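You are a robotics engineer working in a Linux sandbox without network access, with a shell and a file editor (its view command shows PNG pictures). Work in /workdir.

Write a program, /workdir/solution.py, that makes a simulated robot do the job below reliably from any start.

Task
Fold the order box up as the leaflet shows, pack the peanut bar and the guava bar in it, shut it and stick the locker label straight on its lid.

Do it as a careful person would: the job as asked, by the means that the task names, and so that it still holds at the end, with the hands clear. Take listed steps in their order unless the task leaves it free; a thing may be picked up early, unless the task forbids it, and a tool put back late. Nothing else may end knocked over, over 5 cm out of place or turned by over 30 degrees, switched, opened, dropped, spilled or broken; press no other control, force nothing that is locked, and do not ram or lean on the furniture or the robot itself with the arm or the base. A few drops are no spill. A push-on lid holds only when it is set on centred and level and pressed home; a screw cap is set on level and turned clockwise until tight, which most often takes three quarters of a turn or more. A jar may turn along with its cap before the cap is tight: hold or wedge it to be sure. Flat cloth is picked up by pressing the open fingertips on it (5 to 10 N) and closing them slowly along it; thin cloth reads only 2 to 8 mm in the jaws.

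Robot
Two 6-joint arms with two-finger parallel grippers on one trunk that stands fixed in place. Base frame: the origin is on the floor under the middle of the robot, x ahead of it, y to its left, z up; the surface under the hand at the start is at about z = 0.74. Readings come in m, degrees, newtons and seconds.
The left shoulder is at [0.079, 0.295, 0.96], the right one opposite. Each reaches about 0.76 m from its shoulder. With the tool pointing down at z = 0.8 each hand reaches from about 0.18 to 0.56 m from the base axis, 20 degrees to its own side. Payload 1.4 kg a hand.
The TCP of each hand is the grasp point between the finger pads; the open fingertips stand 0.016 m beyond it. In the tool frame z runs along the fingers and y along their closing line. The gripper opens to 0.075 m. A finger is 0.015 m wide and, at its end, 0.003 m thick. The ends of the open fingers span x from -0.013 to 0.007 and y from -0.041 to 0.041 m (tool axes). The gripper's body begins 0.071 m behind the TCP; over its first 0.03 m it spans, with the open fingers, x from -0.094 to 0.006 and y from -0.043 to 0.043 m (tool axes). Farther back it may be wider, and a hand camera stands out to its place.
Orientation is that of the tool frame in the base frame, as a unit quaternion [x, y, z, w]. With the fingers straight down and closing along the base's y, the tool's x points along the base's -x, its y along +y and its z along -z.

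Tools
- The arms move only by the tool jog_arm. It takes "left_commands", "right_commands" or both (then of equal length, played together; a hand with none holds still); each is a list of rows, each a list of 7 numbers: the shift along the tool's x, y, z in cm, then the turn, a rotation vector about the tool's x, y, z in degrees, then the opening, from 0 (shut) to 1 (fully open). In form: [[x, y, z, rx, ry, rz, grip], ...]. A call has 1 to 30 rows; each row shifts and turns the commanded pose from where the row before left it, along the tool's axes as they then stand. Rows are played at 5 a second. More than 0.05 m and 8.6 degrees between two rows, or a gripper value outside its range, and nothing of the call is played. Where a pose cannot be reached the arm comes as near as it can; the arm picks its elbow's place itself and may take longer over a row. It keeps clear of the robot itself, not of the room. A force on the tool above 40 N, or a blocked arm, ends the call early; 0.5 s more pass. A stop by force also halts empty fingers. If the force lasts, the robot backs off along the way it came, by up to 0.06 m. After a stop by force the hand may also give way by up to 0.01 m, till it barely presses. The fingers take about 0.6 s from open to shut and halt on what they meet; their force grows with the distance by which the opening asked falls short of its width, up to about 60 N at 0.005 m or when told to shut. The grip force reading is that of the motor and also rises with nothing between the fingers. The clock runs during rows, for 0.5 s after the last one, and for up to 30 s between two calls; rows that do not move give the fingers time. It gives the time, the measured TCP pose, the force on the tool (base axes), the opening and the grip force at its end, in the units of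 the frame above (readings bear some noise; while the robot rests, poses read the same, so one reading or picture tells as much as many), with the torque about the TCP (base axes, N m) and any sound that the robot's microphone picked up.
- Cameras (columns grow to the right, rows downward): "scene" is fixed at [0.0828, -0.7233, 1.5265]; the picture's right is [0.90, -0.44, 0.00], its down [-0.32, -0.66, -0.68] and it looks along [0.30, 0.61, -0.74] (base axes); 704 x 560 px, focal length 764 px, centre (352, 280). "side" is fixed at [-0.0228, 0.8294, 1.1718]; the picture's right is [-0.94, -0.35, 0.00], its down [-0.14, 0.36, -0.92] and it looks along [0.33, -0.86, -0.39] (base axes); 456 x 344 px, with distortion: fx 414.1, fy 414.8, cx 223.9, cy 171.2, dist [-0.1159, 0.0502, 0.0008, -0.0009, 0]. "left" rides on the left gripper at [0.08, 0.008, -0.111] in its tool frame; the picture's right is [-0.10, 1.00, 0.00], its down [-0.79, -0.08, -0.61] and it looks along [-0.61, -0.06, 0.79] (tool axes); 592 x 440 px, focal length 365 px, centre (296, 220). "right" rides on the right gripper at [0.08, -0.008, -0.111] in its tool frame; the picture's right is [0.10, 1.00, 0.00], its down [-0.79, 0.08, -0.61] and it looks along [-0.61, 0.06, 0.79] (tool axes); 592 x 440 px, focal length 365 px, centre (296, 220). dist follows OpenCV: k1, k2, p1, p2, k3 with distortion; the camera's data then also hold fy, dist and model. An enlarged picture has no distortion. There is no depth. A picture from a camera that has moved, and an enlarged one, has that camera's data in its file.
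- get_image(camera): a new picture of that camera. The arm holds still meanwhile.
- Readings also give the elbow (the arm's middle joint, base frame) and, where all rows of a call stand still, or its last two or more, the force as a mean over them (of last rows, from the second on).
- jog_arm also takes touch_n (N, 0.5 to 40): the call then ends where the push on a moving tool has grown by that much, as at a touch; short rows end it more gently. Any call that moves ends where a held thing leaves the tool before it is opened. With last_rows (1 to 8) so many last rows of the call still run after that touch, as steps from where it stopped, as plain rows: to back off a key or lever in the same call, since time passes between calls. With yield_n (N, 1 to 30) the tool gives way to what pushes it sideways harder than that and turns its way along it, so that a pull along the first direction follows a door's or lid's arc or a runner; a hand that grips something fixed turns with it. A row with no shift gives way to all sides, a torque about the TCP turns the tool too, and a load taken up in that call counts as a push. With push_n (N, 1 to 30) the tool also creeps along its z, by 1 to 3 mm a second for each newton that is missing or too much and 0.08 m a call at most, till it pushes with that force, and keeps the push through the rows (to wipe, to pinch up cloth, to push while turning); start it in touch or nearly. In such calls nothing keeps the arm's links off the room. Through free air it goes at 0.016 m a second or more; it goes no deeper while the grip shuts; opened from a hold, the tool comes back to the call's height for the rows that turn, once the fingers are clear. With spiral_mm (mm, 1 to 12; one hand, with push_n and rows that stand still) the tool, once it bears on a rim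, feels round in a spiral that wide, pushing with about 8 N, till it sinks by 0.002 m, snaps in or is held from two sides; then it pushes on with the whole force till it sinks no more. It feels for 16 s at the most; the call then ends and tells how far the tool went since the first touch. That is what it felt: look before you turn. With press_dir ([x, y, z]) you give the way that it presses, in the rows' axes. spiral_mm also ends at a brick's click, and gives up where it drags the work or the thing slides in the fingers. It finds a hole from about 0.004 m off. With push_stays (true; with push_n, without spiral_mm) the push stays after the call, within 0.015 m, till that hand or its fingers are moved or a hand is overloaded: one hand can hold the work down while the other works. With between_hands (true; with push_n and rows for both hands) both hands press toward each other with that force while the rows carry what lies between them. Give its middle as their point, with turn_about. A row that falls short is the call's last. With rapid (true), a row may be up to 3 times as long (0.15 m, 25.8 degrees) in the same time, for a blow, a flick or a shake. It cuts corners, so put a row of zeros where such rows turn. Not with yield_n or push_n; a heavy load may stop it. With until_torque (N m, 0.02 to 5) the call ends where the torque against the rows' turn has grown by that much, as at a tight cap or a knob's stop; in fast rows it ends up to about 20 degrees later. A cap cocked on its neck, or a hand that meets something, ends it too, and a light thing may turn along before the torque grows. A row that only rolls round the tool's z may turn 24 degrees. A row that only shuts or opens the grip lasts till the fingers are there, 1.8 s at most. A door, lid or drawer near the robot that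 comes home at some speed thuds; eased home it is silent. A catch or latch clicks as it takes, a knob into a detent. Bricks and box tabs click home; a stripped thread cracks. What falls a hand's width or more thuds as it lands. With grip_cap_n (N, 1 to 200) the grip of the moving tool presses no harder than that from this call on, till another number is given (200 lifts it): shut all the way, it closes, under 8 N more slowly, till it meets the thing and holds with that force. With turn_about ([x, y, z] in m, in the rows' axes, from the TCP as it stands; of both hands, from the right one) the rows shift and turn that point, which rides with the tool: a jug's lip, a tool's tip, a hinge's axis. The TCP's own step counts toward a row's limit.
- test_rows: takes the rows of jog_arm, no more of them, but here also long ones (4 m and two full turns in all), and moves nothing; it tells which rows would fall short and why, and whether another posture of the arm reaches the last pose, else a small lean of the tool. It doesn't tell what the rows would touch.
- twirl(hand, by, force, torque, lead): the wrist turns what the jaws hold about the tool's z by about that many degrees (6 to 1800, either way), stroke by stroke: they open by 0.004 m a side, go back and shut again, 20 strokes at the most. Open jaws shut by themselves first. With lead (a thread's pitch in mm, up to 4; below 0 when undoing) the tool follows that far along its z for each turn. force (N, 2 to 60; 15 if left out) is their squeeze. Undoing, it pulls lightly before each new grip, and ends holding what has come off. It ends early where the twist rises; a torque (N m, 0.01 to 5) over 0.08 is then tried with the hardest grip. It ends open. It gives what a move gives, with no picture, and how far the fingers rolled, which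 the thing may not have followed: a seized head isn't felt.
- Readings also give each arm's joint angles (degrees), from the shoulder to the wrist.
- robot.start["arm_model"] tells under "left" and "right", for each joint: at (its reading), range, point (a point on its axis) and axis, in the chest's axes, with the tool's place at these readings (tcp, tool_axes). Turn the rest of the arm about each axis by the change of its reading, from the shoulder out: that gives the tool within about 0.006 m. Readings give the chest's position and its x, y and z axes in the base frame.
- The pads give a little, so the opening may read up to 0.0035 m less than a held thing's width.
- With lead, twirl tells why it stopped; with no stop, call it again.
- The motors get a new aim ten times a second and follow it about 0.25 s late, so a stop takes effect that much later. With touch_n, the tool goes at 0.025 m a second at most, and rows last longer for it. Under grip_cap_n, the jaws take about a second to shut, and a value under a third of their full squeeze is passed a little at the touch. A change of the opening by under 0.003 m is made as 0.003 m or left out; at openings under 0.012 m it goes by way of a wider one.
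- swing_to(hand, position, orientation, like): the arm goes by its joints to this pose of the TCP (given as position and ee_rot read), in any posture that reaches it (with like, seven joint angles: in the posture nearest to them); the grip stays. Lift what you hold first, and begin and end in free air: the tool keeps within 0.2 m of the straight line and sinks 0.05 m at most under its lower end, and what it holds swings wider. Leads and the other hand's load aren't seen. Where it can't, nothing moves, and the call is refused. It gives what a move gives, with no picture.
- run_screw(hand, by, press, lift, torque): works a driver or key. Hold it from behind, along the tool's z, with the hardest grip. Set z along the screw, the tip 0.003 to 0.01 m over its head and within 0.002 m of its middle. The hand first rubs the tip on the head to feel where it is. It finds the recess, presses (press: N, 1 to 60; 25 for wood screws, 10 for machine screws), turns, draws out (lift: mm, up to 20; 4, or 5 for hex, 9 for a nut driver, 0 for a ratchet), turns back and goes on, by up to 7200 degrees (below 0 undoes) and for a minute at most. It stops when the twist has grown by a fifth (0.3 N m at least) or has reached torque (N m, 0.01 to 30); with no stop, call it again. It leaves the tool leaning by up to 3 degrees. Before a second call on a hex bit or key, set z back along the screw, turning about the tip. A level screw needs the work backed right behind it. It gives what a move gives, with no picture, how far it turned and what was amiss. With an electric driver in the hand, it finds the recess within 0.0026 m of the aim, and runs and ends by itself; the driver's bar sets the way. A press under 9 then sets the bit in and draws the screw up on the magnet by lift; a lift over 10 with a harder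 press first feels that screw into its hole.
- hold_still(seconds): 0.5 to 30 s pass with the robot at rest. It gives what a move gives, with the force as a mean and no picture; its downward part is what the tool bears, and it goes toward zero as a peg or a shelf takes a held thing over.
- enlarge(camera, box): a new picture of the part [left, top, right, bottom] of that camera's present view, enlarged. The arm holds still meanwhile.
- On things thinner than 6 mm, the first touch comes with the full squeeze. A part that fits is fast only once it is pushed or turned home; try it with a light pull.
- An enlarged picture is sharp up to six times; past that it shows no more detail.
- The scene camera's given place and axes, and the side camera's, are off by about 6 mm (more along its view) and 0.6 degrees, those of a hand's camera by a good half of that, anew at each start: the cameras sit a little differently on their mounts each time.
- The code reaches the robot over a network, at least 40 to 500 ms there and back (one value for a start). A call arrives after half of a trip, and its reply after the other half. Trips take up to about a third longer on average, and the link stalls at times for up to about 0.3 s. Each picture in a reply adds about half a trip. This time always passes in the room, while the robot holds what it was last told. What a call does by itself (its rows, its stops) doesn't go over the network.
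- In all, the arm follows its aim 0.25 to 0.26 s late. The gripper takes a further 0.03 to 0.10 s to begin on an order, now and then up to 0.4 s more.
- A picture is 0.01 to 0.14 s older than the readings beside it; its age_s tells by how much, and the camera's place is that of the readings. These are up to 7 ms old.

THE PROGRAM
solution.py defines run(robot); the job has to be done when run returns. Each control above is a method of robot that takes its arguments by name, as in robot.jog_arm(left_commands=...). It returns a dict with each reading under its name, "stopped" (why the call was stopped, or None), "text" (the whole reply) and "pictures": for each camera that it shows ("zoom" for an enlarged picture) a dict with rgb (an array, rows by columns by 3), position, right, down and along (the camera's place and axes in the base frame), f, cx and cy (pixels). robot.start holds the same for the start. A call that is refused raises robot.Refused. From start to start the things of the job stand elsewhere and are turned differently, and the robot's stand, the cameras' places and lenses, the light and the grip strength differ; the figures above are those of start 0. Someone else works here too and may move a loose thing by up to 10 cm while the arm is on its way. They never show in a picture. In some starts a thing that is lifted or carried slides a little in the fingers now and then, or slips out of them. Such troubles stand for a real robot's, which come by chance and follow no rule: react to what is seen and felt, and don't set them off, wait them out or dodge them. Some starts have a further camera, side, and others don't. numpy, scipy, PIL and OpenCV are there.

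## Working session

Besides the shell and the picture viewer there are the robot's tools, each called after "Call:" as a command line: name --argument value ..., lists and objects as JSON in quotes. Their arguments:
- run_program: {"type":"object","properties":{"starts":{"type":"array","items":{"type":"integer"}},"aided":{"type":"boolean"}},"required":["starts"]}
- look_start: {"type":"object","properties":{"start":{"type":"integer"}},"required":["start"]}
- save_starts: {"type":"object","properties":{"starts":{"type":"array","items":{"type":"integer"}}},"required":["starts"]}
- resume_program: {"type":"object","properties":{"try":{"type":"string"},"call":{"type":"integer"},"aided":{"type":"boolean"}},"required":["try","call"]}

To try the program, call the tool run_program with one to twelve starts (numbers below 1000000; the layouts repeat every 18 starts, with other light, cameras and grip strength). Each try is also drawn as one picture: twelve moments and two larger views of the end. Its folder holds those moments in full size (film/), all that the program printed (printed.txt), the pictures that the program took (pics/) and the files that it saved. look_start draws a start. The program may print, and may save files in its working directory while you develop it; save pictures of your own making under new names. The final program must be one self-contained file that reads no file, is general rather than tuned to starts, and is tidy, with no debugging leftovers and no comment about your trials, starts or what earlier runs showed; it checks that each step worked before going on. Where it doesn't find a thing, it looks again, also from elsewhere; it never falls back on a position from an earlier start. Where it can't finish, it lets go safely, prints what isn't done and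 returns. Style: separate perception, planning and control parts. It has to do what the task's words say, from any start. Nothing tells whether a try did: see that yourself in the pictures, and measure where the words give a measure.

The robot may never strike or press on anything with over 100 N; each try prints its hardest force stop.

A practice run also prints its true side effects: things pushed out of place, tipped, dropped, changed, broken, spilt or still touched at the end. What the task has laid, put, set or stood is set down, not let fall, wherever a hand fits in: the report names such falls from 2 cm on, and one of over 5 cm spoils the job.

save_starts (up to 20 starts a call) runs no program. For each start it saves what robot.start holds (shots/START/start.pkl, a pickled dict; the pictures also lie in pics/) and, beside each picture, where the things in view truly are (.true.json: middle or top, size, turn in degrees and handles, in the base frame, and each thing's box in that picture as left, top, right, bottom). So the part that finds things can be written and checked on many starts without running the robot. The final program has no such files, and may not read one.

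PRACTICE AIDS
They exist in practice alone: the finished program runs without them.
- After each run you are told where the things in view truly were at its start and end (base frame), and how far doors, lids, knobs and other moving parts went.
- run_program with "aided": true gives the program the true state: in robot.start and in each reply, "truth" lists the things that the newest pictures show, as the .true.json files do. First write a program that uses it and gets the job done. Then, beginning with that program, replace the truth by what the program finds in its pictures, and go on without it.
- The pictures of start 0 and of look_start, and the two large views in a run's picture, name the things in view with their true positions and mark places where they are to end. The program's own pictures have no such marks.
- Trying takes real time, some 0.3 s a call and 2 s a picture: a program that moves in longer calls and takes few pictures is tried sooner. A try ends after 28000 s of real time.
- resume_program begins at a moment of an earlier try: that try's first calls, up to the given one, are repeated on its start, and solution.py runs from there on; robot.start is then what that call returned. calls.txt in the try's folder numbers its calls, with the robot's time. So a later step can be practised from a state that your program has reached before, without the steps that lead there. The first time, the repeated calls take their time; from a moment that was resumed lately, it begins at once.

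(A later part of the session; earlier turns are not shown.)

```bash
cd /workdir && cat src/h_job.py
```

```text
# ==============================================================================================
# THE JOB
# ==============================================================================================

ON_BACK_WALL = partial(press_holds, spots=[(100, v, 1.5) for v in (-75, -40, 40, 75)])
ON_BOTTOM = partial(press_holds, spots=[(25, v, 1.5, 90) for v in (-100, -50, 50, 100)])
ON_SIDE_PANELS = partial(press_holds, spots=[(10, v, 1.5, 0) for v in (-200, -185, 185, 200)], force=22.0)
ON_SIDES = partial(press_holds, spots=[(10, -190, 1.5, 0), (10, 190, 1.5, 0), *((0, v, 1.5, 90) for v in (-100, -60, 60, 100))])
ON_RIM = partial(press_holds, spots=[(-21, v, 59.6, 0) for v in (-89, 89)], force=14.0, aside=0.035, above=0.018)

FRONT = ["front", "left front ear", "right front ear"]
BITTEN = FRONT + ["bottom"]
WALLS = {"front": (front_wall_folds, FRONT), "back": (back_wall_folds, ["tuck", "lid", "back"])}
EARS = ["left back ear", "left front ear", "right back ear", "right front ear"]
LABEL_BALLS = chain_of_balls((-25, 0, 15, 18), (25, 0, 15, 18), 3)
ACROSS = dict(zip(BARS, (-32, 32)))  # mm from the tray's middle to where each bar is laid
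TRAY = dict.fromkeys(["front", "back", *side_panels("left"), *side_panels("right")], 90.0)
SHUT = {"lid": 91.0, "tuck": 90.0}
TUCKED = 63  # the angle of the lid from which on its tuck flap stays inside the front wall
TRIES = 4
WORTH_MOVING = 1.3  # the saving in a move's cost for which the box is set elsewhere first


def expect(condition, otherwise):
    if not condition:
        raise Failure(otherwise)


class Job:
    def __init__(self, robot):
        self.world = World()
        self.hands = Hands(Body(robot), self.world)
        self.eyes, self.planner = Eyes(self.hands), self.hands.planner
        self.surveyed = self.labelled = False
        self.label_taken = None  # by which hand, and the pose of its strip there

    def stages(self):
        """What is to be done, how it is done, and how to tell that it is. With each setback, a fold may lack a little more."""
        def bent(name, least, most=180, leeway=1):
            return lambda: least - leeway * len(self.planner.setbacks) <= self.world.angles[name] <= most

        return [("finding the things", self.find_things, lambda: self.surveyed),
                ("breaking the creases", self.break_creases, bent("front", 18)),
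                ("front wall", partial(self.raise_wall, "front"), bent("front", 85, 100)),
                ("back wall", partial(self.raise_wall, "back"), bent("back", 85, 100)),
                *((ear, partial(self.fold_ear, ear), bent(ear, least, leeway=3)) for least in (70, 82) for ear in EARS),
                *((side + " side wall", partial(self.roll_side, side), partial(self.is_latched, side)) for side in SIDES),
                *(("packing the " + bar, partial(self.pack, bar), partial(self.is_packed, bar)) for bar in BARS),
                ("tuck flap", self.fold_tuck, bent("tuck", 60, leeway=4)),
                *((side + " wing", partial(self.fold_wing, side), bent(side + " wing", 86)) for side in SIDES),
                ("shutting the lid", self.shut_lid, bent("lid", 79)),
                ("laying the label", self.lay_label, self.is_label_laid),
                ("pressing the label on", self.press_label, lambda: self.labelled)]

    def is_latched(self, side):
        return side + " inner" in self.world.fast

    def is_packed(self, name):
        return name not in self.world.bars

    def is_label_laid(self):
        return self.label_taken and not self.hands.carrying and self.eyes.label_on(lid_middle(self.world)) is not None

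    def attempt(self, what, act, is_done):
        """Works at a stage until it is done; after a try that fails, the hands are freed and the box is seen afresh."""
        self.planner.setbacks = []
        for tries_left in reversed(range(TRIES)):
            try:
                if tries_left < TRIES - 1:
                    self.planner.setbacks.append(self.hands.last_way)
                    self.hands.free()
                    if self.surveyed:
                        self.eyes.look(reach=15)
                if not is_done():
                    act()
                return expect(is_done(), "it didn't hold")
            except Failure:
                if not tries_left:
                    raise

    def prepare(self, ways, touched, holds=None):
        """Chooses among the ways to make a move on the box and those to hold it meanwhile, takes the hold
        and brings the other hand to its start. Gives the move for the box as it is seen from there."""
        world, hands = self.world, self.hands

        def approached(move):
            hands.approach(move)
            self.eyes.look([*self.eyes.fixed, move.side])
            return apart(world.box, planned) < 0.01 and replace(move, steps=moved(move.steps, world.box @ inv(planned)))

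        for _ in range(TRIES):
            planned = world.box
            if holds:
                move, hold = self.planner.best_with_hold(ways(world), touched, hands.with_present(holds(world)))
            else:
                move, hold = self.planner.best(ways(world), touched), None
            if not hands.has_hold(hold):
                hands.let_go()
                hold = hold and approached(hold)
                if hold:
                    hands.take_hold(hold)
                if (holds and not hold) or "bottom" in world.worked:
                    continue
            move = approached(move)
            if move:
                return move
            hands.let_go()
        raise Failure("the box doesn't stay where it is")

    def make(self, ways, touched, holds=None):
        move = self.prepare(ways, touched, holds)
        self.hands.lead(move.side, move.steps)
        self.stand_back()

    def stand_back(self, reach=8):
        """Takes both hands away, so that all cameras see the box, and looks at it."""
        self.hands.let_go()
        self.hands.park(*sorted(SIDES, key=lambda side: side != self.hands.last_way[0]))
        self.eyes.look(reach=reach)

    def take_box_to(self, goal):
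        """Takes the box to the goal, unless it is about there or no hand can get at it."""
        (distance, angle), ways = gap(self.world.box, goal), partial(box_returns, goal=goal)
        if (distance > 0.01 or angle > 4) and self.planner.least_cost(ways(self.world), FRONT) < 4:
            self.make(ways, FRONT)

    def set_box_for(self, ways, touched, holds=None):
        """Takes the box to where a move is made with more ease, if there is such a place."""
        cost = partial(cost_at, self.planner, moves=ways(self.world), touched=touched)
        least, goal = cost(self.world.box, holds=holds) - WORTH_MOVING, self.world.box
        places = [(cost(box), box) for box in box_places(self.world) if least > 0]
        for unheld, box in sorted(places, key=lambda entry: entry[0]):
            if unheld < least:
                least, goal = min((least, goal), (cost(box, holds=holds), box), key=lambda entry: entry[0])
        self.take_box_to(goal)

    def work(self, ways, touched, holds=None):
        self.set_box_for(ways, touched, holds)
        self.make(ways, touched, holds)

    def find_things(self):
        self.hands.park(*SIDES)
        self.eyes.find_blank()
        self.eyes.survey()
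        self.eyes.measure_arms()
        self.eyes.survey()
        self.surveyed = True

    def first_place_cost(self, box):
        world = copy(self.world)
        world.box, world.bars = box, {}
        planner, ways = Planner(world, self.hands.arms), first_folds(world, work_place(world))
        planner.setbacks = self.planner.setbacks
        if planner.least_cost(ways, BITTEN) >= TOO_CRAMPED:
            return np.inf
        return planner.least_cost(ways, BITTEN, ON_BACK_WALL(world)) + first_place_costs(world, [box])[0]

    def place_blank(self):
        """Moves the bars out of the way and slides the flat blank to where its first fold can be made."""
        world = self.world
        places = ((self.first_place_cost(box), box) for box in first_places(world))
        places = list(islice((entry for entry in places if entry[0] < np.inf), 12))
        expect(places, "there is no room for the first fold")
        least, goal = min(places, key=lambda entry: entry[0])
        for strokes in range(14):
            course = blank_course(world, goal)
            is_placed = self.first_place_cost(world.box) < least + 1.5 + 0.3 * strokes
            points = needed_room(world, [world.box] if is_placed else course)
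            in_the_way = [name for name in BARS if bar_room(world.bars[name], points) < 0.008]
            awkward = [name for name in BARS if strokes < 3 and not self.can_pack(name, world.bars[name])]
            if not (self.shift_bar(in_the_way + awkward, points) or self.shift_bar(in_the_way, points, anywhere=True)):
                if is_placed:
                    return
                self.slide_blank(course[:4])
            self.eyes.look(reach=20)
        raise Failure("the flat box doesn't slide into place")

    def slide_blank(self, course):
        world, hands = self.world, self.hands
        left = self.planner.best(slides(world, course, "left"), ())
        right = self.planner.best_beside(slides(world, course, "right"), (), left)
        for move in (left, right):
            hands.travel(move.side, move.steps[0].tip, 0.0)
        if self.eyes.look(list(self.eyes.fixed)) < 0.008:
            hands.body.follow(left=left.steps, right=right.steps)
            world.box = course[-1]

    def break_creases(self):
        world, hands = self.world, self.hands
        self.place_blank()
        goal = work_place(world)
        move = self.prepare(partial(first_folds, goal=goal), BITTEN, ON_BACK_WALL)
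        bite, fold, carry = sections(move)
        hands.lead(move.side, bite)
        self.eyes.look()
        expect(world.angles["bottom"] > 2, "the finger slipped off the front edge")
        hands.lead(move.side, fold)
        hands.let_go()
        hands.make_way(move)
        self.eyes.look()
        expect(world.angles["bottom"] > 20, "the front wall isn't in the fingers")
        hands.lead(move.side, carry)
        self.stand_back(15)

    def raise_wall(self, name):
        """Bends a wall so far over that it springs back to upright."""
        world, hands, (ways, touched) = self.world, self.hands, WALLS[name]
        ways, holds = partial(ways, goal=EARS_LANDED), ON_BOTTOM if name == "front" else ON_SIDE_PANELS
        self.set_box_for(ways, touched, holds)
        move = self.prepare(ways, touched, holds)
        (bending, release), planned, force = sections(move), world.box, 8.0

        def press(force, lead=0.0):
            return wall_press(world, name, moved(bending, world.box @ inv(planned))[-1], force, lead)

        hands.lead(move.side, bending)
        lack = UPRIGHT / KEPT - EARS_LANDED
        while force < 27 and lack > 2 and apart(world.box, planned) < 0.01:
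            hands.lead(move.side, [press(force, min(3.0, 0.6 * lack))])
            self.eyes.look()
            before, lack = lack, UPRIGHT / KEPT - world.angles[name]
            force += np.clip((lack - 2) / 2.2, 0.0, 2.8) + 1.2 * (before - lack < 1)
        hands.lead(move.side, [replace(press(force / 2), dwell=SETTING)] + moved(release, world.box @ inv(planned)))
        self.stand_back()

    def fold_ear(self, name):
        self.work(partial(ear_folds, name=name, goal=158 if "back" in name else 150), [name], ON_SIDES)

    def straighten_walls(self, holds):
        for name, (ways, touched) in WALLS.items():
            for goal in (92, 96):
                if self.world.angles[name] < UPRIGHT - 2.5:
                    self.work(partial(ways, goal=goal), touched, holds)

    def roll_side(self, side):
        world, body, other, panels = self.world, self.hands.body, OTHER[side], side_panels(side)
        if self.is_latched(other):
            holds = partial(side_holds, side=other)
        else:
            holds = partial(press_holds, spots=[(u, SIGN[other] * 93, 1.5, 90) for u in (0, 12, 25)])
        if world.angles[panels[0]] < 8:
            self.work(partial(side_lifts, side=side), panels[:3], holds)
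            expect(world.angles[panels[0]] >= 8, "the finger slipped off the side panel's edge")
        if world.angles[panels[0]] < 80:
            self.set_box_for(partial(side_rolls, side=side), panels, holds)
            if not self.is_latched(other):
                self.straighten_walls(holds)
            self.make(partial(side_rolls, side=side), panels, holds)
            expect(world.angles[panels[0]] >= 80, "the side wall sprang back")
        elif "click" not in body.heard:
            self.work(partial(side_strokes, side=side), panels)
        self.make(partial(top_presses, side=side), panels)
        expect("click" in body.heard, "the tabs didn't click into their slots")
        world.angles.update(dict.fromkeys(panels, 90.0))
        world.fast, body.heard = world.fast | set(panels), ""

    def reach_for(self, name, place, ways, touched):
        """Brings a hand to the start of the best way to take a thing. Gives that move for the
        thing as it is seen from there, and the thing's pose."""
        for _ in range(TRIES):
            planned, move = place, self.planner.best(ways(place), touched)
            self.hands.approach(move)
            place = self.eyes.locate(name, planned, [move.side])
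            if apart(place, planned, 0.04) < 0.012:
                taking, rest = sections(move)
                return replace(move, steps=moved(taking, place @ inv(planned)) + rest), place
        raise Failure("the %s doesn't stay where it is" % name)

    def carry_bar(self, name, ways, into_box=False):
        """Takes a bar to where the best of the ways leads, and tells the pose that it should then have."""
        world, hands = self.world, self.hands
        move, world.bars[name] = self.reach_for(name, world.bars[name], ways, [name])
        (taking, laying), side, arm = sections(move), move.side, hands.arms[move.side]
        hands.lead(side, taking)
        expect(arm.grip > 0.5 and arm.opening < BAR[1] + 0.006, "the %s isn't in the fingers" % name)
        world.carried, planned, held = name, world.box, inv(taking[-2].tip) @ world.bars[name]
        load = np.column_stack([apply(held, BAR_BALLS[:, :3]), BAR_BALLS[:, 3]])
        try:
            hands.travel(side, laying[0].tip, load=load)
            if into_box:
                self.eyes.look()
                laying = moved(laying, world.box @ inv(planned))
        except Failure:
            hands.travel(side, taking[-1].tip, load=load)
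            hands.lead(side, [Step(taking[-2].tip, pace=0.004)])
            raise
        finally:
            world.carried = None
        expect(arm.grip > 0.5, "the %s slipped out of the fingers" % name)
        hands.lead(side, laying)
        return next(step.tip for step in laying if step.squeeze) @ held

    def shift_bar(self, names, points, anywhere=False):
        """Lays one of these bars clear of the points, where it can be packed from or else anywhere. Tells whether one could be."""
        for name in names:
            rests = (rest for rest in bar_rests(self.world, name, points) if anywhere or self.can_pack(name, rest[1], 3.5))
            ways = partial(bar_shifts, goals=list(islice(rests, 8)))
            if self.planner.least_cost(ways(self.world.bars[name]), [name]) < TOO_CRAMPED:
                laid = self.carry_bar(name, ways)
                self.hands.park(*SIDES)
                self.world.bars[name] = self.eyes.locate(name, laid)
                return True
        return False

    def can_pack(self, name, bar, limit=5.0):
        """Whether a hand can take a bar from this pose into the tray at its work place, when its turn comes."""
        world = copy(self.world)
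        world.angles, world.bars = TRAY, {later: world.bars[later] for later in BARS[BARS.index(name) + 1:]}
        world.box = work_place(world)
        return Planner(world, self.hands.arms).least_cost(bar_packs(world, bar, ACROSS[name]), ()) < limit

    def pack(self, name):
        world = self.world
        self.take_box_to(work_place(world))
        world.bars.update({bar: self.eyes.locate(bar, place) for bar, place in world.bars.items()})
        footprint = around(world.corners(), 0.04) * [1, 1, 0] + TABLE * Z
        for _ in range(2):
            if not self.can_pack(name, world.bars[name]) and not self.shift_bar([name], footprint):
                self.shift_bar(reversed(world.bars), footprint, anywhere=True)
        self.carry_bar(name, partial(bar_packs, world, across=ACROSS[name]), into_box=True)
        expect(self.eyes.is_in_box(name), "the %s isn't seen in the box" % name)
        del world.bars[name]

    def fold_tuck(self):
        self.work(partial(tuck_folds, goal=120), ["tuck"], ON_RIM if self.world.angles["lid"] > 8 else None)

    def fold_wing(self, side):
        self.work(partial(wing_folds, side=side, goal=161), [side + " wing"], partial(front_holds, side=OTHER[side]))

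    def label_cost(self, yaw):
        """How hard it would be to get the label onto the shut box if that were turned so."""
        world = copy(self.world)
        world.box, world.angles = slid(work_place(world), (0, 0, yaw)), {**world.angles, **SHUT}
        return Planner(world, self.hands.arms).least_cost(label_takes(world, world.label), ["feeder", "lid"]) + (yaw / 40) ** 2

    def shut_lid(self):
        world, hands = self.world, self.hands
        if world.angles["lid"] > TUCKED:
            return self.make(lid_presses, ["tuck", "lid"])
        self.take_box_to(slid(work_place(world), (0, 0, min((0, 15, 30, 45, -15, -30), key=self.label_cost))))
        move = self.prepare(lid_shuts, ["tuck", "lid"], ON_RIM if world.angles["lid"] > 20 else None)
        (wedging, tucking, pressing), planned = sections(move), world.box

        def lead(steps):
            hands.lead(move.side, moved(steps, world.box @ inv(planned)))

        lead(wedging)
        if hands.holding:
            lead([replace(wedging[-1], push=-Z, tracked=False)])
            hands.let_go()
            hands.make_way(move)
        self.eyes.look(reach=15)
        expect(world.angles["tuck"] > 119 - 10 * len(self.planner.setbacks), "the tuck flap isn't bent far enough")
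        for steps in (tucking, tucking[-1:], tucking[-1:]):
            if world.angles["lid"] < TUCKED + 3:
                lead(steps)
                self.eyes.look(reach=15)
        expect(world.angles["lid"] > TUCKED, "the lid doesn't come down")
        lead(pressing)
        self.stand_back(12)

    def take_label(self):
        move, self.world.label = self.reach_for("label", self.world.label, partial(label_takes, self.world), ["feeder", "lid"])
        self.hands.lead(move.side, sections(move)[0])
        self.label_taken = move.side, inv(label_grip(*move.note)) @ HANGING_STRIP

    def bring_label(self, side, held):
        """Takes the label, whose strip is expected to have this pose in the hand, over the lid. Gives the move that lays it."""
        world, hands = self.world, self.hands
        hands.carrying = side
        for _ in range(3):
            laying = label_laying(world, side, held)
            hands.make_way(laying)
            hands.travel(side, laying.steps[0].tip, 0.0, LABEL_BALLS)
            tip = hands.arms[side].tip
            seen = self.eyes.held_strip(tip @ held, laying)
            if seen is None and self.eyes.label_on(world.label) is not None:
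                self.label_taken = hands.carrying = None
            expect(seen is not None, "the label isn't seen in the fingers")
            held, turn = inv(tip) @ seen, gap(seen, tip @ held)[1]
            if turn < 7:
                break
        self.eyes.look()
        hands.make_way(laying)
        return label_laying(world, side, held)

    def lay_label(self):
        world, hands = self.world, self.hands
        world.angles, world.fast = {**world.angles, **SHUT}, set(NAMES)
        if not self.label_taken:
            self.take_label()
        laying = self.bring_label(*self.label_taken)
        hold = self.planner.best_beside(label_holds(world, OTHER[laying.side]), ["lid"], laying, 0.08)
        down, out = sections(laying)
        hands.lead(laying.side, down)
        hands.carrying = None
        hands.travel(hold.side, hold.steps[0].tip, 0.0)
        hands.take_hold(hold)
        hands.lead(laying.side, out)
        hands.make_way(hold)
        hands.let_go()
        hands.park(hold.side, laying.side)
        self.eyes.look()

    def press_label(self):
        self.make(label_presses, ["lid"])
        lid = lid_middle(self.world)
        label = self.eyes.label_on(lid)
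        self.hands.park(*SIDES)
        expect(label is not None and apart(label, lid) < 0.015, "the label isn't seen straight on the lid")
        self.labelled = True

    def give_up(self):
        """Sets down what is carried and takes the hands off the work."""
        if self.hands.carrying:
            with suppress(Failure):
                self.hands.travel(self.hands.carrying, sections(label_laying(self.world, *self.label_taken))[0][-1].tip)
        self.hands.carrying = None
        self.hands.free()


def run(robot):
    job = Job(robot)
    stages = job.stages()
    try:
        while stages:
            job.attempt(*stages[0])
            stages.pop(0)
    except (Failure, robot.Refused) as failure:
        print("Stopped at '%s': %s. Not done: %s." % (stages[0][0], failure, ", ".join(stage[0] for stage in stages)))
        try:
            job.give_up()
        except (Failure, robot.Refused) as failure:
            print("The hands aren't clear: %s." % failure)
```

```bash
cd /workdir && cat src/d_plan.py src/f3_places.py
```

```text
# ==============================================================================================
# PLANNING: the room that arms and things take up, and the choice among ways to make a move
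# ==============================================================================================

def chain_of_balls(a, b, count):
    return np.linspace(a, b, count) / 1000


FINGER_BALLS = np.vstack([chain_of_balls((3, 1.5, 12, 3), (0, 3, -10, 6), 3),
                          chain_of_balls((-3, 1.5, 12, 3), (-17, 3, -11, 6), 3),
                          chain_of_balls((-2, 5, -22, 8), (-7, 12, -52, 13), 3),
                          chain_of_balls((-22, 5, -23, 8), (-42, 10, -52, 13), 3),
                          chain_of_balls((-25, 12, -54, 13), (-58, 12, -60, 13), 2),
                          chain_of_balls((2, 19, -69, 10), (-87, 19, -66, 13), 2)])
HAND_BALLS = np.vstack([chain_of_balls((x, -30, -77, 17), (x, 30, -77, 17), 3) for x in (-80, -44, -9)]
                       + [chain_of_balls((-44, 0, -105, 32), (-44, 0, -180, 32), 4),
                          chain_of_balls((-80, 0, -100, 15), (-80, 0, -100, 15), 1),
                          chain_of_balls((0, 0, -122, 9), (65, 0, -122, 9), 5)])
CAMERA_BALL = np.array([0.088, 0.009, -0.122, 0.019])
LINK_BALLS = {3: np.vstack([chain_of_balls((74, 0, 58, 34), (74, 0, 76, 34), 2),
                            chain_of_balls((7, 0, 0, 50), (52, 0, 70, 32), 3)]),
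              2: chain_of_balls((58, 0, 59, 36), (247, 0, 64, 46), 6),
              1: chain_of_balls((0, 0, 140, 45), (-10, 0, 305, 80), 4)}
FINGERS = 2 * len(FINGER_BALLS)  # the first balls of an arm cover its fingers,
FINGER_ENDS = 12  # and the first of those the fingers' ends
HAND = FINGERS + len(HAND_BALLS) + 1


def arm_balls(chain, q, opening):
    """The middles and radii of balls that cover an arm, for any number of postures."""
    frames = chain.frames(q)
    mirror = np.tile([[1, 1, 1, 1], [1, -1, 1, 1]], (len(FINGER_BALLS), 1))
    hand = np.vstack([np.repeat(FINGER_BALLS, 2, axis=0) * mirror, HAND_BALLS, CAMERA_BALL * [1, SIGN[chain.side], 1, 1]])
    spread = np.zeros((HAND, 3))
    spread[:FINGERS, 1] = mirror[:, 1] / 2
    middles = [apply(frames[-1] @ TIP_TO_TCP, hand[:, :3] + np.asarray(opening)[..., None, None] * spread)]
    middles += [apply(frames[link], balls[:, :3]) for link, balls in LINK_BALLS.items()]
    radii = np.concatenate([hand[:, 3]] + [balls[:, 3] for balls in LINK_BALLS.values()])
    return np.concatenate(middles, axis=-2).astype(np.float32), radii.astype(np.float32)


def ball_gaps(a, b):
    """For each posture in a, the least room between its balls and any of those in b."""
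    here, there = a[0].reshape(-1, 3), b[0].reshape(-1, 3)
    squares = (here ** 2).sum(1)[:, None] + (there ** 2).sum(1) - 2 * here @ there.T
    room = (np.sqrt(np.abs(squares)) - np.resize(b[1], len(there))).min(axis=1)
    return (room.reshape(a[0].shape[:-1]) - a[1]).min(axis=-1)


SHELF = Block(pose(p=(SHELF_FRONT - 0.12, 0.0, SHELF_TOP - 0.1)), np.array([0.12, 0.49, 0.1]), 0.03, 6.0)
SHOULDERS = {side: Block(pose(p=ARM_BASE[side] + [0.01, 0, -0.01]), np.array([0.05, 0.05, 0.06]), 0.03, 6.0)
             for side in SIDES}
ARM_BERTH = 0.035
TOO_CRAMPED = 20.0  # the cost from which on a move isn't made
STAND_ROOM, ARM_ROOM = 0.012, 0.006  # nearer to its stand or to the other arm than this, the robot cuts a move short


def panel_block(name, frame):
    outline = PANELS[name].outline
    low, high = outline.min(axis=0), outline.max(axis=0)
    if name.endswith("wing"):
        low = low + [0.015, 0, 0]
    weight = {"ear": 0.7, "tuck": 1.0, "wing": 4.0}.get(name.split()[-1], 1.5)
    return Block(frame @ pose(p=(low + high) / 2), (high - low) / 2 + [0, 0, CARD / 2], 0.012, weight)


def crowding(room, berth):
    return np.maximum(0, 1 - room / berth) ** 2


@dataclass
class Step:
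    """A waypoint of the fingertips."""
    tip: np.ndarray
    opening: float = 0.0
    push: np.ndarray = field(default_factory=lambda: np.zeros(3))  # the force that they exert there
    angles: dict = field(default_factory=dict)  # the creases that have moved by then
    pace: float = 0.008  # the way covered in one row
    exact: bool = False  # whether the arm is trimmed onto this step before it goes on
    dwell: float = 0.0  # the seconds for which it then waits, so that a crease sets
    tracked: bool = False  # whether what the load takes from this step is made up in the next
    squeeze: float = 0.0  # if given, the fingers take their opening at rest, and from then on grip no harder than this
    check: bool = False  # whether the move goes on from here only once the outcome has been checked
    box: np.ndarray = None  # where the box is by then, if it is taken along


@dataclass
class Move:
    side: str
    steps: list
    cost: float = 0.0
    note: object = None
    pinches: list = None  # the panels between the fingers of a hand that holds the box


def moved(steps, by):
    return [replace(step, tip=by @ step.tip, push=by[:3, :3] @ step.push) for step in steps]


def columns(steps):
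    """The tip poses, openings and pushes of these steps."""
    return [np.array([getattr(step, part) for step in steps]) for part in ("tip", "opening", "push")]


class Planner:
    def __init__(self, world, arms):
        self.world, self.arms = world, arms
        self.random = np.random.default_rng(0)
        self.setbacks = []  # the side and note of each move that has failed at the present stage

    def obstacles(self, step):
        world = self.world
        blocks = dict(world.blocks(), shelf=SHELF)
        if world.box is not None:
            frames = panel_frames({**world.angles, **step.angles}, world.box if step.box is None else step.box)
            blocks.update({name: panel_block(name, frame) for name, frame in frames.items()})
        return blocks

    def gaps(self, balls, step, touched):
        """The room that each posture leaves to each obstacle at a step. Fingers may meet the touched ones,
        and their ends may come close to whatever lies flat."""
        gaps = {"table": (balls[0][..., FINGER_ENDS:, 2] - balls[1][FINGER_ENDS:]).min(axis=-1) - TABLE}
        blocks = {"table": Block(np.eye(4), np.zeros(3), 0.012)}
        for name, block in self.obstacles(step).items():
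            flat = block.frame[2, 3] + np.abs(block.frame[2, :3]) @ block.half < TABLE + 0.006
            if not flat:
                blocks[name] = block
                gaps[name] = block.gaps(balls)[..., FINGER_ENDS if touched is None else FINGERS * (name in touched):].min(axis=-1)
        return gaps, blocks

    def as_read(self, side, q, pushes=None):
        """The joint angles that the robot reads in true postures, or that it is asked for to push there."""
        lead = 0.0 if pushes is None else np.einsum("...i,...ij", pushes, AS_BUILT[side].give(q))
        return q - self.arms[side].model.offsets + lead

    def own_room(self, side, q, openings, pushes=None):
        """The room between each posture and the robot's stand, as the robot itself reckons it."""
        balls = arm_balls(AS_BUILT[side], self.as_read(side, q, pushes), openings)
        return np.minimum(SHELF.gaps(balls).min(axis=-1), SHOULDERS[side].gaps(balls)[..., :HAND].min(axis=-1))

    def costs(self, side, tips, openings, pushes, steps, touched):
        """How cramped each row of tip poses is, apart from the other arm; and its joint angles."""
        chain = self.arms[side].chain
        q = chain.inverse(tips)
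        margin = np.minimum(joint_margin(self.as_read(side, q)), joint_margin(self.as_read(side, q, pushes)) + 3).min(axis=1)
        leaps = np.nan_to_num(np.abs(np.diff(q, axis=1)))[:, [not step.check for step in steps[:q.shape[1] - 1]]]
        steady = leaps.max(axis=(1, 2), initial=0) < 120
        able = np.flatnonzero((margin > 0) & steady)
        costs = np.full(len(tips), np.inf)
        if len(able):
            openings = np.broadcast_to(openings, q.shape[:2])[able]
            middles, radii = arm_balls(chain, q[able], openings)
            worst = {}
            for i, step in enumerate(steps):
                gaps, blocks = self.gaps((middles[:, min(i, middles.shape[1] - 1)], radii), step, touched)
                for name, block in blocks.items():
                    worst[name] = np.maximum(worst.get(name, 0), block.weight * crowding(gaps[name], block.berth))
            own = self.own_room(side, q[able], openings, pushes[able]).min(axis=1)
            total = sum(worst.values()) + 1.5 * crowding(margin[able], 12.0) + 6 * crowding(own, 0.025)
            costs[able] = np.where(own > STAND_ROOM, total, np.inf)
        return costs, q

    def ranked(self, moves, touched):
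        """The moves that can be made, cheapest first, each with its joint angles."""
        found = []
        for side in SIDES:
            own = [move for move in moves if move.side == side]
            if own:
                tips, openings, pushes = map(np.array, zip(*(columns(move.steps) for move in own)))
                costs, q = self.costs(side, tips, openings, pushes, own[0].steps, touched)
                costs += [self.setbacks.count((side, move.note)) for move in own]
                found += [(replace(m, cost=m.cost + c), j) for m, c, j in zip(own, costs, q) if np.isfinite(c)]
        if not found:
            raise Failure("no arm reaches there")
        return sorted(found, key=lambda entry: entry[0].cost)

    def between_arms(self, side, q, openings, other_q, other_openings, pushes=None, other_pushes=None, berth=ARM_BERTH):
        """The cost of each posture of one arm beside all the given postures of the other."""
        other = OTHER[side]
        true = ball_gaps(arm_balls(self.arms[side].chain, q, openings),
                         arm_balls(self.arms[other].chain, other_q, other_openings))
        read = ball_gaps(arm_balls(AS_BUILT[side], self.as_read(side, q), openings),
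                         arm_balls(AS_BUILT[other], self.as_read(other, other_q), other_openings))
        if pushes is not None:
            read = np.minimum(read, ball_gaps(arm_balls(AS_BUILT[side], self.as_read(side, q, pushes), openings),
                                              arm_balls(AS_BUILT[other], self.as_read(other, other_q, other_pushes), other_openings)))
        return 6 * crowding(np.minimum(true, read), berth) + 20 * (read < ARM_ROOM)

    def best(self, moves, touched, limit=TOO_CRAMPED):
        move = self.ranked(moves, touched)[0][0]
        if move.cost > limit:
            raise Failure("there is no room for the hand")
        return move

    def least_cost(self, moves, touched, holds=None):
        try:
            return (self.best_with_hold(moves, touched, holds) if holds else self.ranked(moves, touched)[0])[0].cost
        except Failure:
            return np.inf

    def best_beside(self, moves, touched, other, berth=ARM_BERTH):
        """The best move that keeps clear of the other hand's."""
        tips, spans, forces = columns(other.steps)
        other_q, best = self.arms[other.side].chain.inverse(tips), None
        for move, q in self.ranked(moves, touched)[:150]:
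            if best and move.cost >= best.cost:
                break
            _, openings, pushes = columns(move.steps)
            cost = move.cost + self.between_arms(move.side, q, openings, other_q, spans, pushes, forces, berth).max()
            if best is None or cost < best.cost:
                best = replace(move, cost=cost)
        return best

    def best_with_hold(self, moves, touched, holds):
        """The best move together with a way for the other hand to hold the box down meanwhile."""
        ranked, least, best = self.ranked(moves, touched), TOO_CRAMPED, None
        for side in sorted(SIDES, key=lambda side: side != ranked[0][0].side):
            own = [entry for entry in ranked if entry[0].side == side and entry[0].cost < least][:25]
            options = [hold for hold in holds if hold.side != side]
            if not own or not options:
                continue
            states = options[0].steps[-1:] + [step for step in own[0][0].steps if step.angles and step.box is None]
            tips, spans, pushes = columns([hold.steps[-1] for hold in options])
            costs, q = self.costs(OTHER[side], tips[:, None], spans[:, None], pushes[:, None], states, options[0].pinches)
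            costs += [hold.cost for hold in options]
            for move, joints in own:
                twist = np.max([np.abs(np.cross(step.tip[:3, 3] - tips[:, :3, 3], step.push)[:, 2]) for step in move.steps], 0)
                totals, (_, openings, forces) = move.cost + costs + (twist / (0.35 + 3 * spans)) ** 4, columns(move.steps)
                for batch in np.array_split(np.argsort(totals)[:150], 15):
                    batch = batch[totals[batch] < least]
                    if not len(batch):
                        break
                    total = totals[batch] + self.between_arms(OTHER[side], q[batch, 0], spans[batch], joints, openings, pushes[0], forces)
                    if total.min() < least:
                        least, best = total.min(), (replace(move, cost=total.min()), options[batch[total.argmin()]])
        if best is None:
            raise Failure("the box can't be held there")
        return best

    def way(self, side, goal, opening, load=None):
        """Tip poses that lead through free air from where the arm is aimed to the goal."""
        arm, other = self.arms[side], self.arms[OTHER[side]]
        ends = arm.chain.inverse(np.array([arm.aim, goal]))
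        if np.isnan(ends).any():
            raise Failure("out of the arm's reach")
        s = np.linspace(0, 1, 25)[:, None]
        bends = np.hstack([6.75 * s * (1 - s) ** 2, 6.75 * s ** 2 * (1 - s)])
        straight = arm.chain.forward(ends[0] + s * (ends[1] - ends[0]))
        length = np.linalg.norm(np.diff(straight[:, :3, 3], axis=0), axis=1).sum()
        best, reach = (np.inf, np.zeros((2, 3)), None), min(0.06, 0.01 + length / 3)
        detours = np.array([[Z * a, Z * b] for a, b in ((0, 0), (1, 1), (2, 0.3), (0.3, 2), (2, 2))]) * reach * 0.6
        for tolerated in [0.4] * 4 + [2.0] * 8:
            q = arm.chain.inverse(shifted(straight, bends @ detours))
            for detour, path in zip(detours, q):
                cost = 4 * np.linalg.norm(detour, axis=1).sum()
                if cost < best[0] and joint_margin(self.as_read(side, path[2:-2])).min() > -2:
                    cost += self._way_cost(side, path[1:-1], opening, other, load)
                    best = min(best, (cost, detour, path), key=lambda entry: entry[0])
            if best[0] - 4 * np.linalg.norm(best[1], axis=1).sum() < tolerated:
                break
            detours = best[1] + reach * self.random.normal(size=(14, 2, 3)) * 0.7
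        if best[2] is None:
            raise Failure("no free way for the arm")
        return best[2], best[0]

    def _way_cost(self, side, path, opening, other, load):
        chain = self.arms[side].chain
        balls = arm_balls(chain, path, opening)
        if load is not None:
            balls = (np.concatenate([balls[0], apply(chain.forward(path), load[:, :3])], axis=1),
                     np.concatenate([balls[1], load[:, 3]]))
        gaps, blocks = self.gaps(balls, Step(None), ())
        gaps["table"] = balls[0][..., 2].min(axis=-1) - TABLE - 0.012
        costs = sum(2 * block.weight * crowding(gaps[name], block.berth + 0.006) for name, block in blocks.items())
        costs += 10 * crowding(self.own_room(side, path, opening), 0.03)
        return (costs + self.between_arms(side, path, opening, other.true_joints, other.opening)).sum() / 2
RIM = EDGES[EDGES[:, 6] > 0][::4, :3]  # points round the flat blank
NEAR_RIM = RIM[RIM[:, 0] < 0.115]  # those that stay low once the lid is up
BLANK_MIDDLE = pose(p=(0.05, 0.0, 0.0))


def lying(x, y, yaw=0.0, height=CARD / 2):
    return pose(rot(Z, yaw), (x, y, TABLE + height))


def rim_gaps(block, boxes, rim=RIM):
    return block.gaps((apply(np.array(boxes), rim), 0.0)).min(axis=-1)


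def blank_costs(world, boxes, berth):
    """How near the flat blank comes, in each of these poses, to what stands on the table for good."""
    blocks = [block for name, block in world.blocks().items() if name not in BARS] + [SHELF]
    return sum(crowding(rim_gaps(block, boxes), berth) for block in blocks)


def work_place(world):
    """Where both hands can get at the box from all sides. While the lid lies back, it needs room before the leaflet."""
    xs, ys = np.arange(0.352, 0.39, 0.004), np.arange(0.03, 0.108, 0.005)
    boxes = np.array([lying(x, y) for x, y in product(xs, ys)])
    is_open, blocks = world.angles["back"] < 60, world.blocks()
    costs = ((((0.374 if is_open else 0.386, 0.03) - boxes[:, :2, 3]) / (0.02, 0.05)) ** 2).sum(axis=1)
    costs += 14 * crowding(rim_gaps(blocks["feeder"], boxes, NEAR_RIM), 0.1)
    if is_open and "leaflet" in blocks:
        costs += crowding(rim_gaps(blocks["leaflet"], boxes), 0.04) + 300 * np.maximum(0, -rim_gaps(blocks["leaflet"], boxes))
    return boxes[costs.argmin()]


def first_place_costs(world, boxes):
    """How ill each pose of the flat blank suits the first fold, for which a finger needs table before its front edge."""
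    boxes, goal = np.array(boxes), work_place(world)
    front = apply(boxes, np.array([[-0.1153, -0.06, 0], [-0.1153, 0.06, 0]]))[..., 0]
    yaws = np.array([yaw_of(box) for box in boxes])
    return ((((boxes - goal)[:, :2, 3] / [0.07, 0.05]) ** 2).sum(axis=1) + (yaws / 16) ** 2 + 4 * blank_costs(world, boxes, 0.015)
            + 6 * crowding(front.mean(axis=1) - world.table_edge, 0.042) + 60 * crowding(front.max(axis=1) - SHELF_FRONT, 0.075))


def first_places(world):
    """The poses of the flat blank that promise most for the first fold, the best first."""
    boxes = [lying(*place) for place in product(np.arange(0.3, 0.47, 0.008), np.arange(-0.03, 0.16, 0.03), range(-24, 25, 8))]
    return [boxes[i] for i in np.argsort(first_place_costs(world, boxes))[:60]]


def blank_course(world, goal):
    """Poses through which the flat blank slides to the goal."""
    start, goal = world.box @ BLANK_MIDDLE, goal @ BLANK_MIDDLE
    distance, angle = gap(start, goal)
    shares, courses = np.linspace(0, 1, int(max(distance / 0.02, angle / 8)) + 2)[1:], []
    for detour in product(np.arange(-0.06, 0.07, 0.02), repeat=2):
        course = [shifted(blend(start, goal, s), sin(180 * s) * np.r_[detour, 0]) @ inv(BLANK_MIDDLE) for s in shares]
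        courses.append((blank_costs(world, course, 0.02).sum() + 10 * np.hypot(*detour), course))
    return min(courses, key=lambda entry: entry[0])[1]


def slides(world, course, side):
    """Ways for one hand to press on its own end of the flat blank and to take it through these poses."""
    moves, press, boxes = [], 6.0, np.array([world.box] + course)
    spots = [(u, s * v) for s in (1, -1) for u, v in ((0, 185), (0, 122), (35, 185), (-35, 185), (-86, 60), (-85, 115), (85, 115), (170, 55), (250, 30))]
    for spot, heading, lean in product(spots, (-40, 0, 40), product((0, -20, -35), (0, 20))):
        points = apply(boxes, np.array([*spot, 1.5]) * MM)
        aside = (SIGN[side] * (points - (boxes @ BLANK_MIDDLE)[:, :3, 3])[:, 1]).min()
        if aside > 0.07 and points[:, 0].min() > world.table_edge + 0.03:
            tips = standing(hand(heading, (lean[0], SIGN[side] * lean[1])), points)
            steps = [Step(shifted(tips[0], 0.04 * Z)), Step(shifted(tips[0], 0.005 * Z)), Step(tips[0], push=-press * Z, pace=0.003)]
            steps += [Step(tip, push=press * (0.38 * unit(way) - Z)) for tip, way in zip(tips[1:], np.diff(points, axis=0))]
            steps += [steps[-1], Step(tips[-1], push=-press * Z), Step(tips[-1]), Step(shifted(tips[-1], 0.04 * Z))]
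            moves.append(Move(side, steps, (np.hypot(*lean) / 45) ** 2 + (heading / 120) ** 2 + 0.1 / aside, (spot, heading, lean)))
    return moves


def box_returns(world, goal):
    """Ways to pinch the front wall, once that is up, and to take the box to the goal."""
    hinge, angle, moves = Hinge(world, "front"), world.angles["front"], []
    for side, flip, slant, along in product(SIDES, (1, -1), (-20, 0, 20, 40), (38, -38)):
        tip = pose(astride(hinge, angle, flip, SIGN[side] * slant), hinge.point(along, 38, angle))
        boxes = [blend(world.box, goal, share) for share in span(0, 1, 0.3)]
        steps = [Step(drawn_back(tip, 0.05), 0.034), Step(tip, 0.034, exact=True), Step(tip, squeeze=25.0)]
        steps += [Step(box @ inv(world.box) @ tip, box=box) for box in boxes]
        last = steps[-1]
        steps += [replace(last, exact=True), replace(last, opening=0.034, squeeze=FULL_GRIP), Step(drawn_back(last.tip, 0.05), 0.034, box=goal)]
        moves.append(Move(side, steps, (slant / 50) ** 2, (flip, slant, along)))
    return moves


def box_places(world):
    """Poses round the work place in which the box stands clear of all else."""
    work, rim = work_place(world), apply(inv(world.box), world.corners())
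    boxes = [slid(work, way) for way in product((-20, 0, 20), (-30, 0, 30), (-12, 0, 12)) if any(way)]
    room = np.min([rim_gaps(block, boxes, rim) for block in world.blocks().values()], axis=0)
    return [work] + [box for box, free in zip(boxes, room) if free > 0.015 and box[0, 3] > world.table_edge + 0.075]


def cost_at(planner, box, moves, touched, holds=None):
    """How hard the best of these moves would be with the box in another pose, and how far that is from its work place."""
    world, by = copy(planner.world), box @ inv(planner.world.box)
    world.box, (distance, angle) = box, gap(box, work_place(world))
    moves = [replace(move, steps=moved(move.steps, by)) for move in moves]
    return Planner(world, planner.arms).least_cost(moves, touched, holds and holds(world)) + (distance / 0.04) ** 2 + (angle / 15) ** 2


def needed_room(world, course):
    """Points of the table that the box passes on its course and that the fingers need round it afterward."""
    work = work_place(world)
    boxes = course + [blend(course[-1], work, s) for s in (0.5, 1.0)]
    margins = grid(np.linspace(-0.07, 0.09, 6), np.linspace(-0.26, 0.26, 15), 0.0).reshape(-1, 3)
    return np.vstack([apply(np.array(boxes), RIM).reshape(-1, 3), apply(work, margins)])


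def bar_room(bar, points):
    return Block(bar, BAR / 2).gaps((points, 0.0)).min()


def bar_rests(world, name, points):
    """Free places for a bar on its own side of the box, clear of these points; each comes with its cost, the cheapest first."""
    bar, others = world.bars[name], [block for other, block in world.blocks().items() if other != name]
    outline, goals = grid(np.linspace(-0.06, 0.05, 6), np.linspace(-0.04, 0.04, 4), 0.0).reshape(-1, 3), []
    farthest = max(0.52, *(abs(place[1, 3]) for place in world.bars.values()))
    for x, y in product(np.arange(max(0.32, world.table_edge + 0.07), 0.63, 0.03), np.arange(0.24, farthest, 0.025)):
        goal = lying(x, np.sign(bar[1, 3]) * y, 0, BAR[2] / 2)
        room = min([bar_room(goal, points)] + [rim_gaps(block, [goal], outline)[0] - block.berth for block in others])
        if room > 0.012:
            goals.append((crowding(room, 0.04) + 4 * gap(goal, bar)[0] + 3 * np.hypot(x - 0.44, y - 0.33), goal))
    return sorted(goals, key=lambda entry: entry[0])
```

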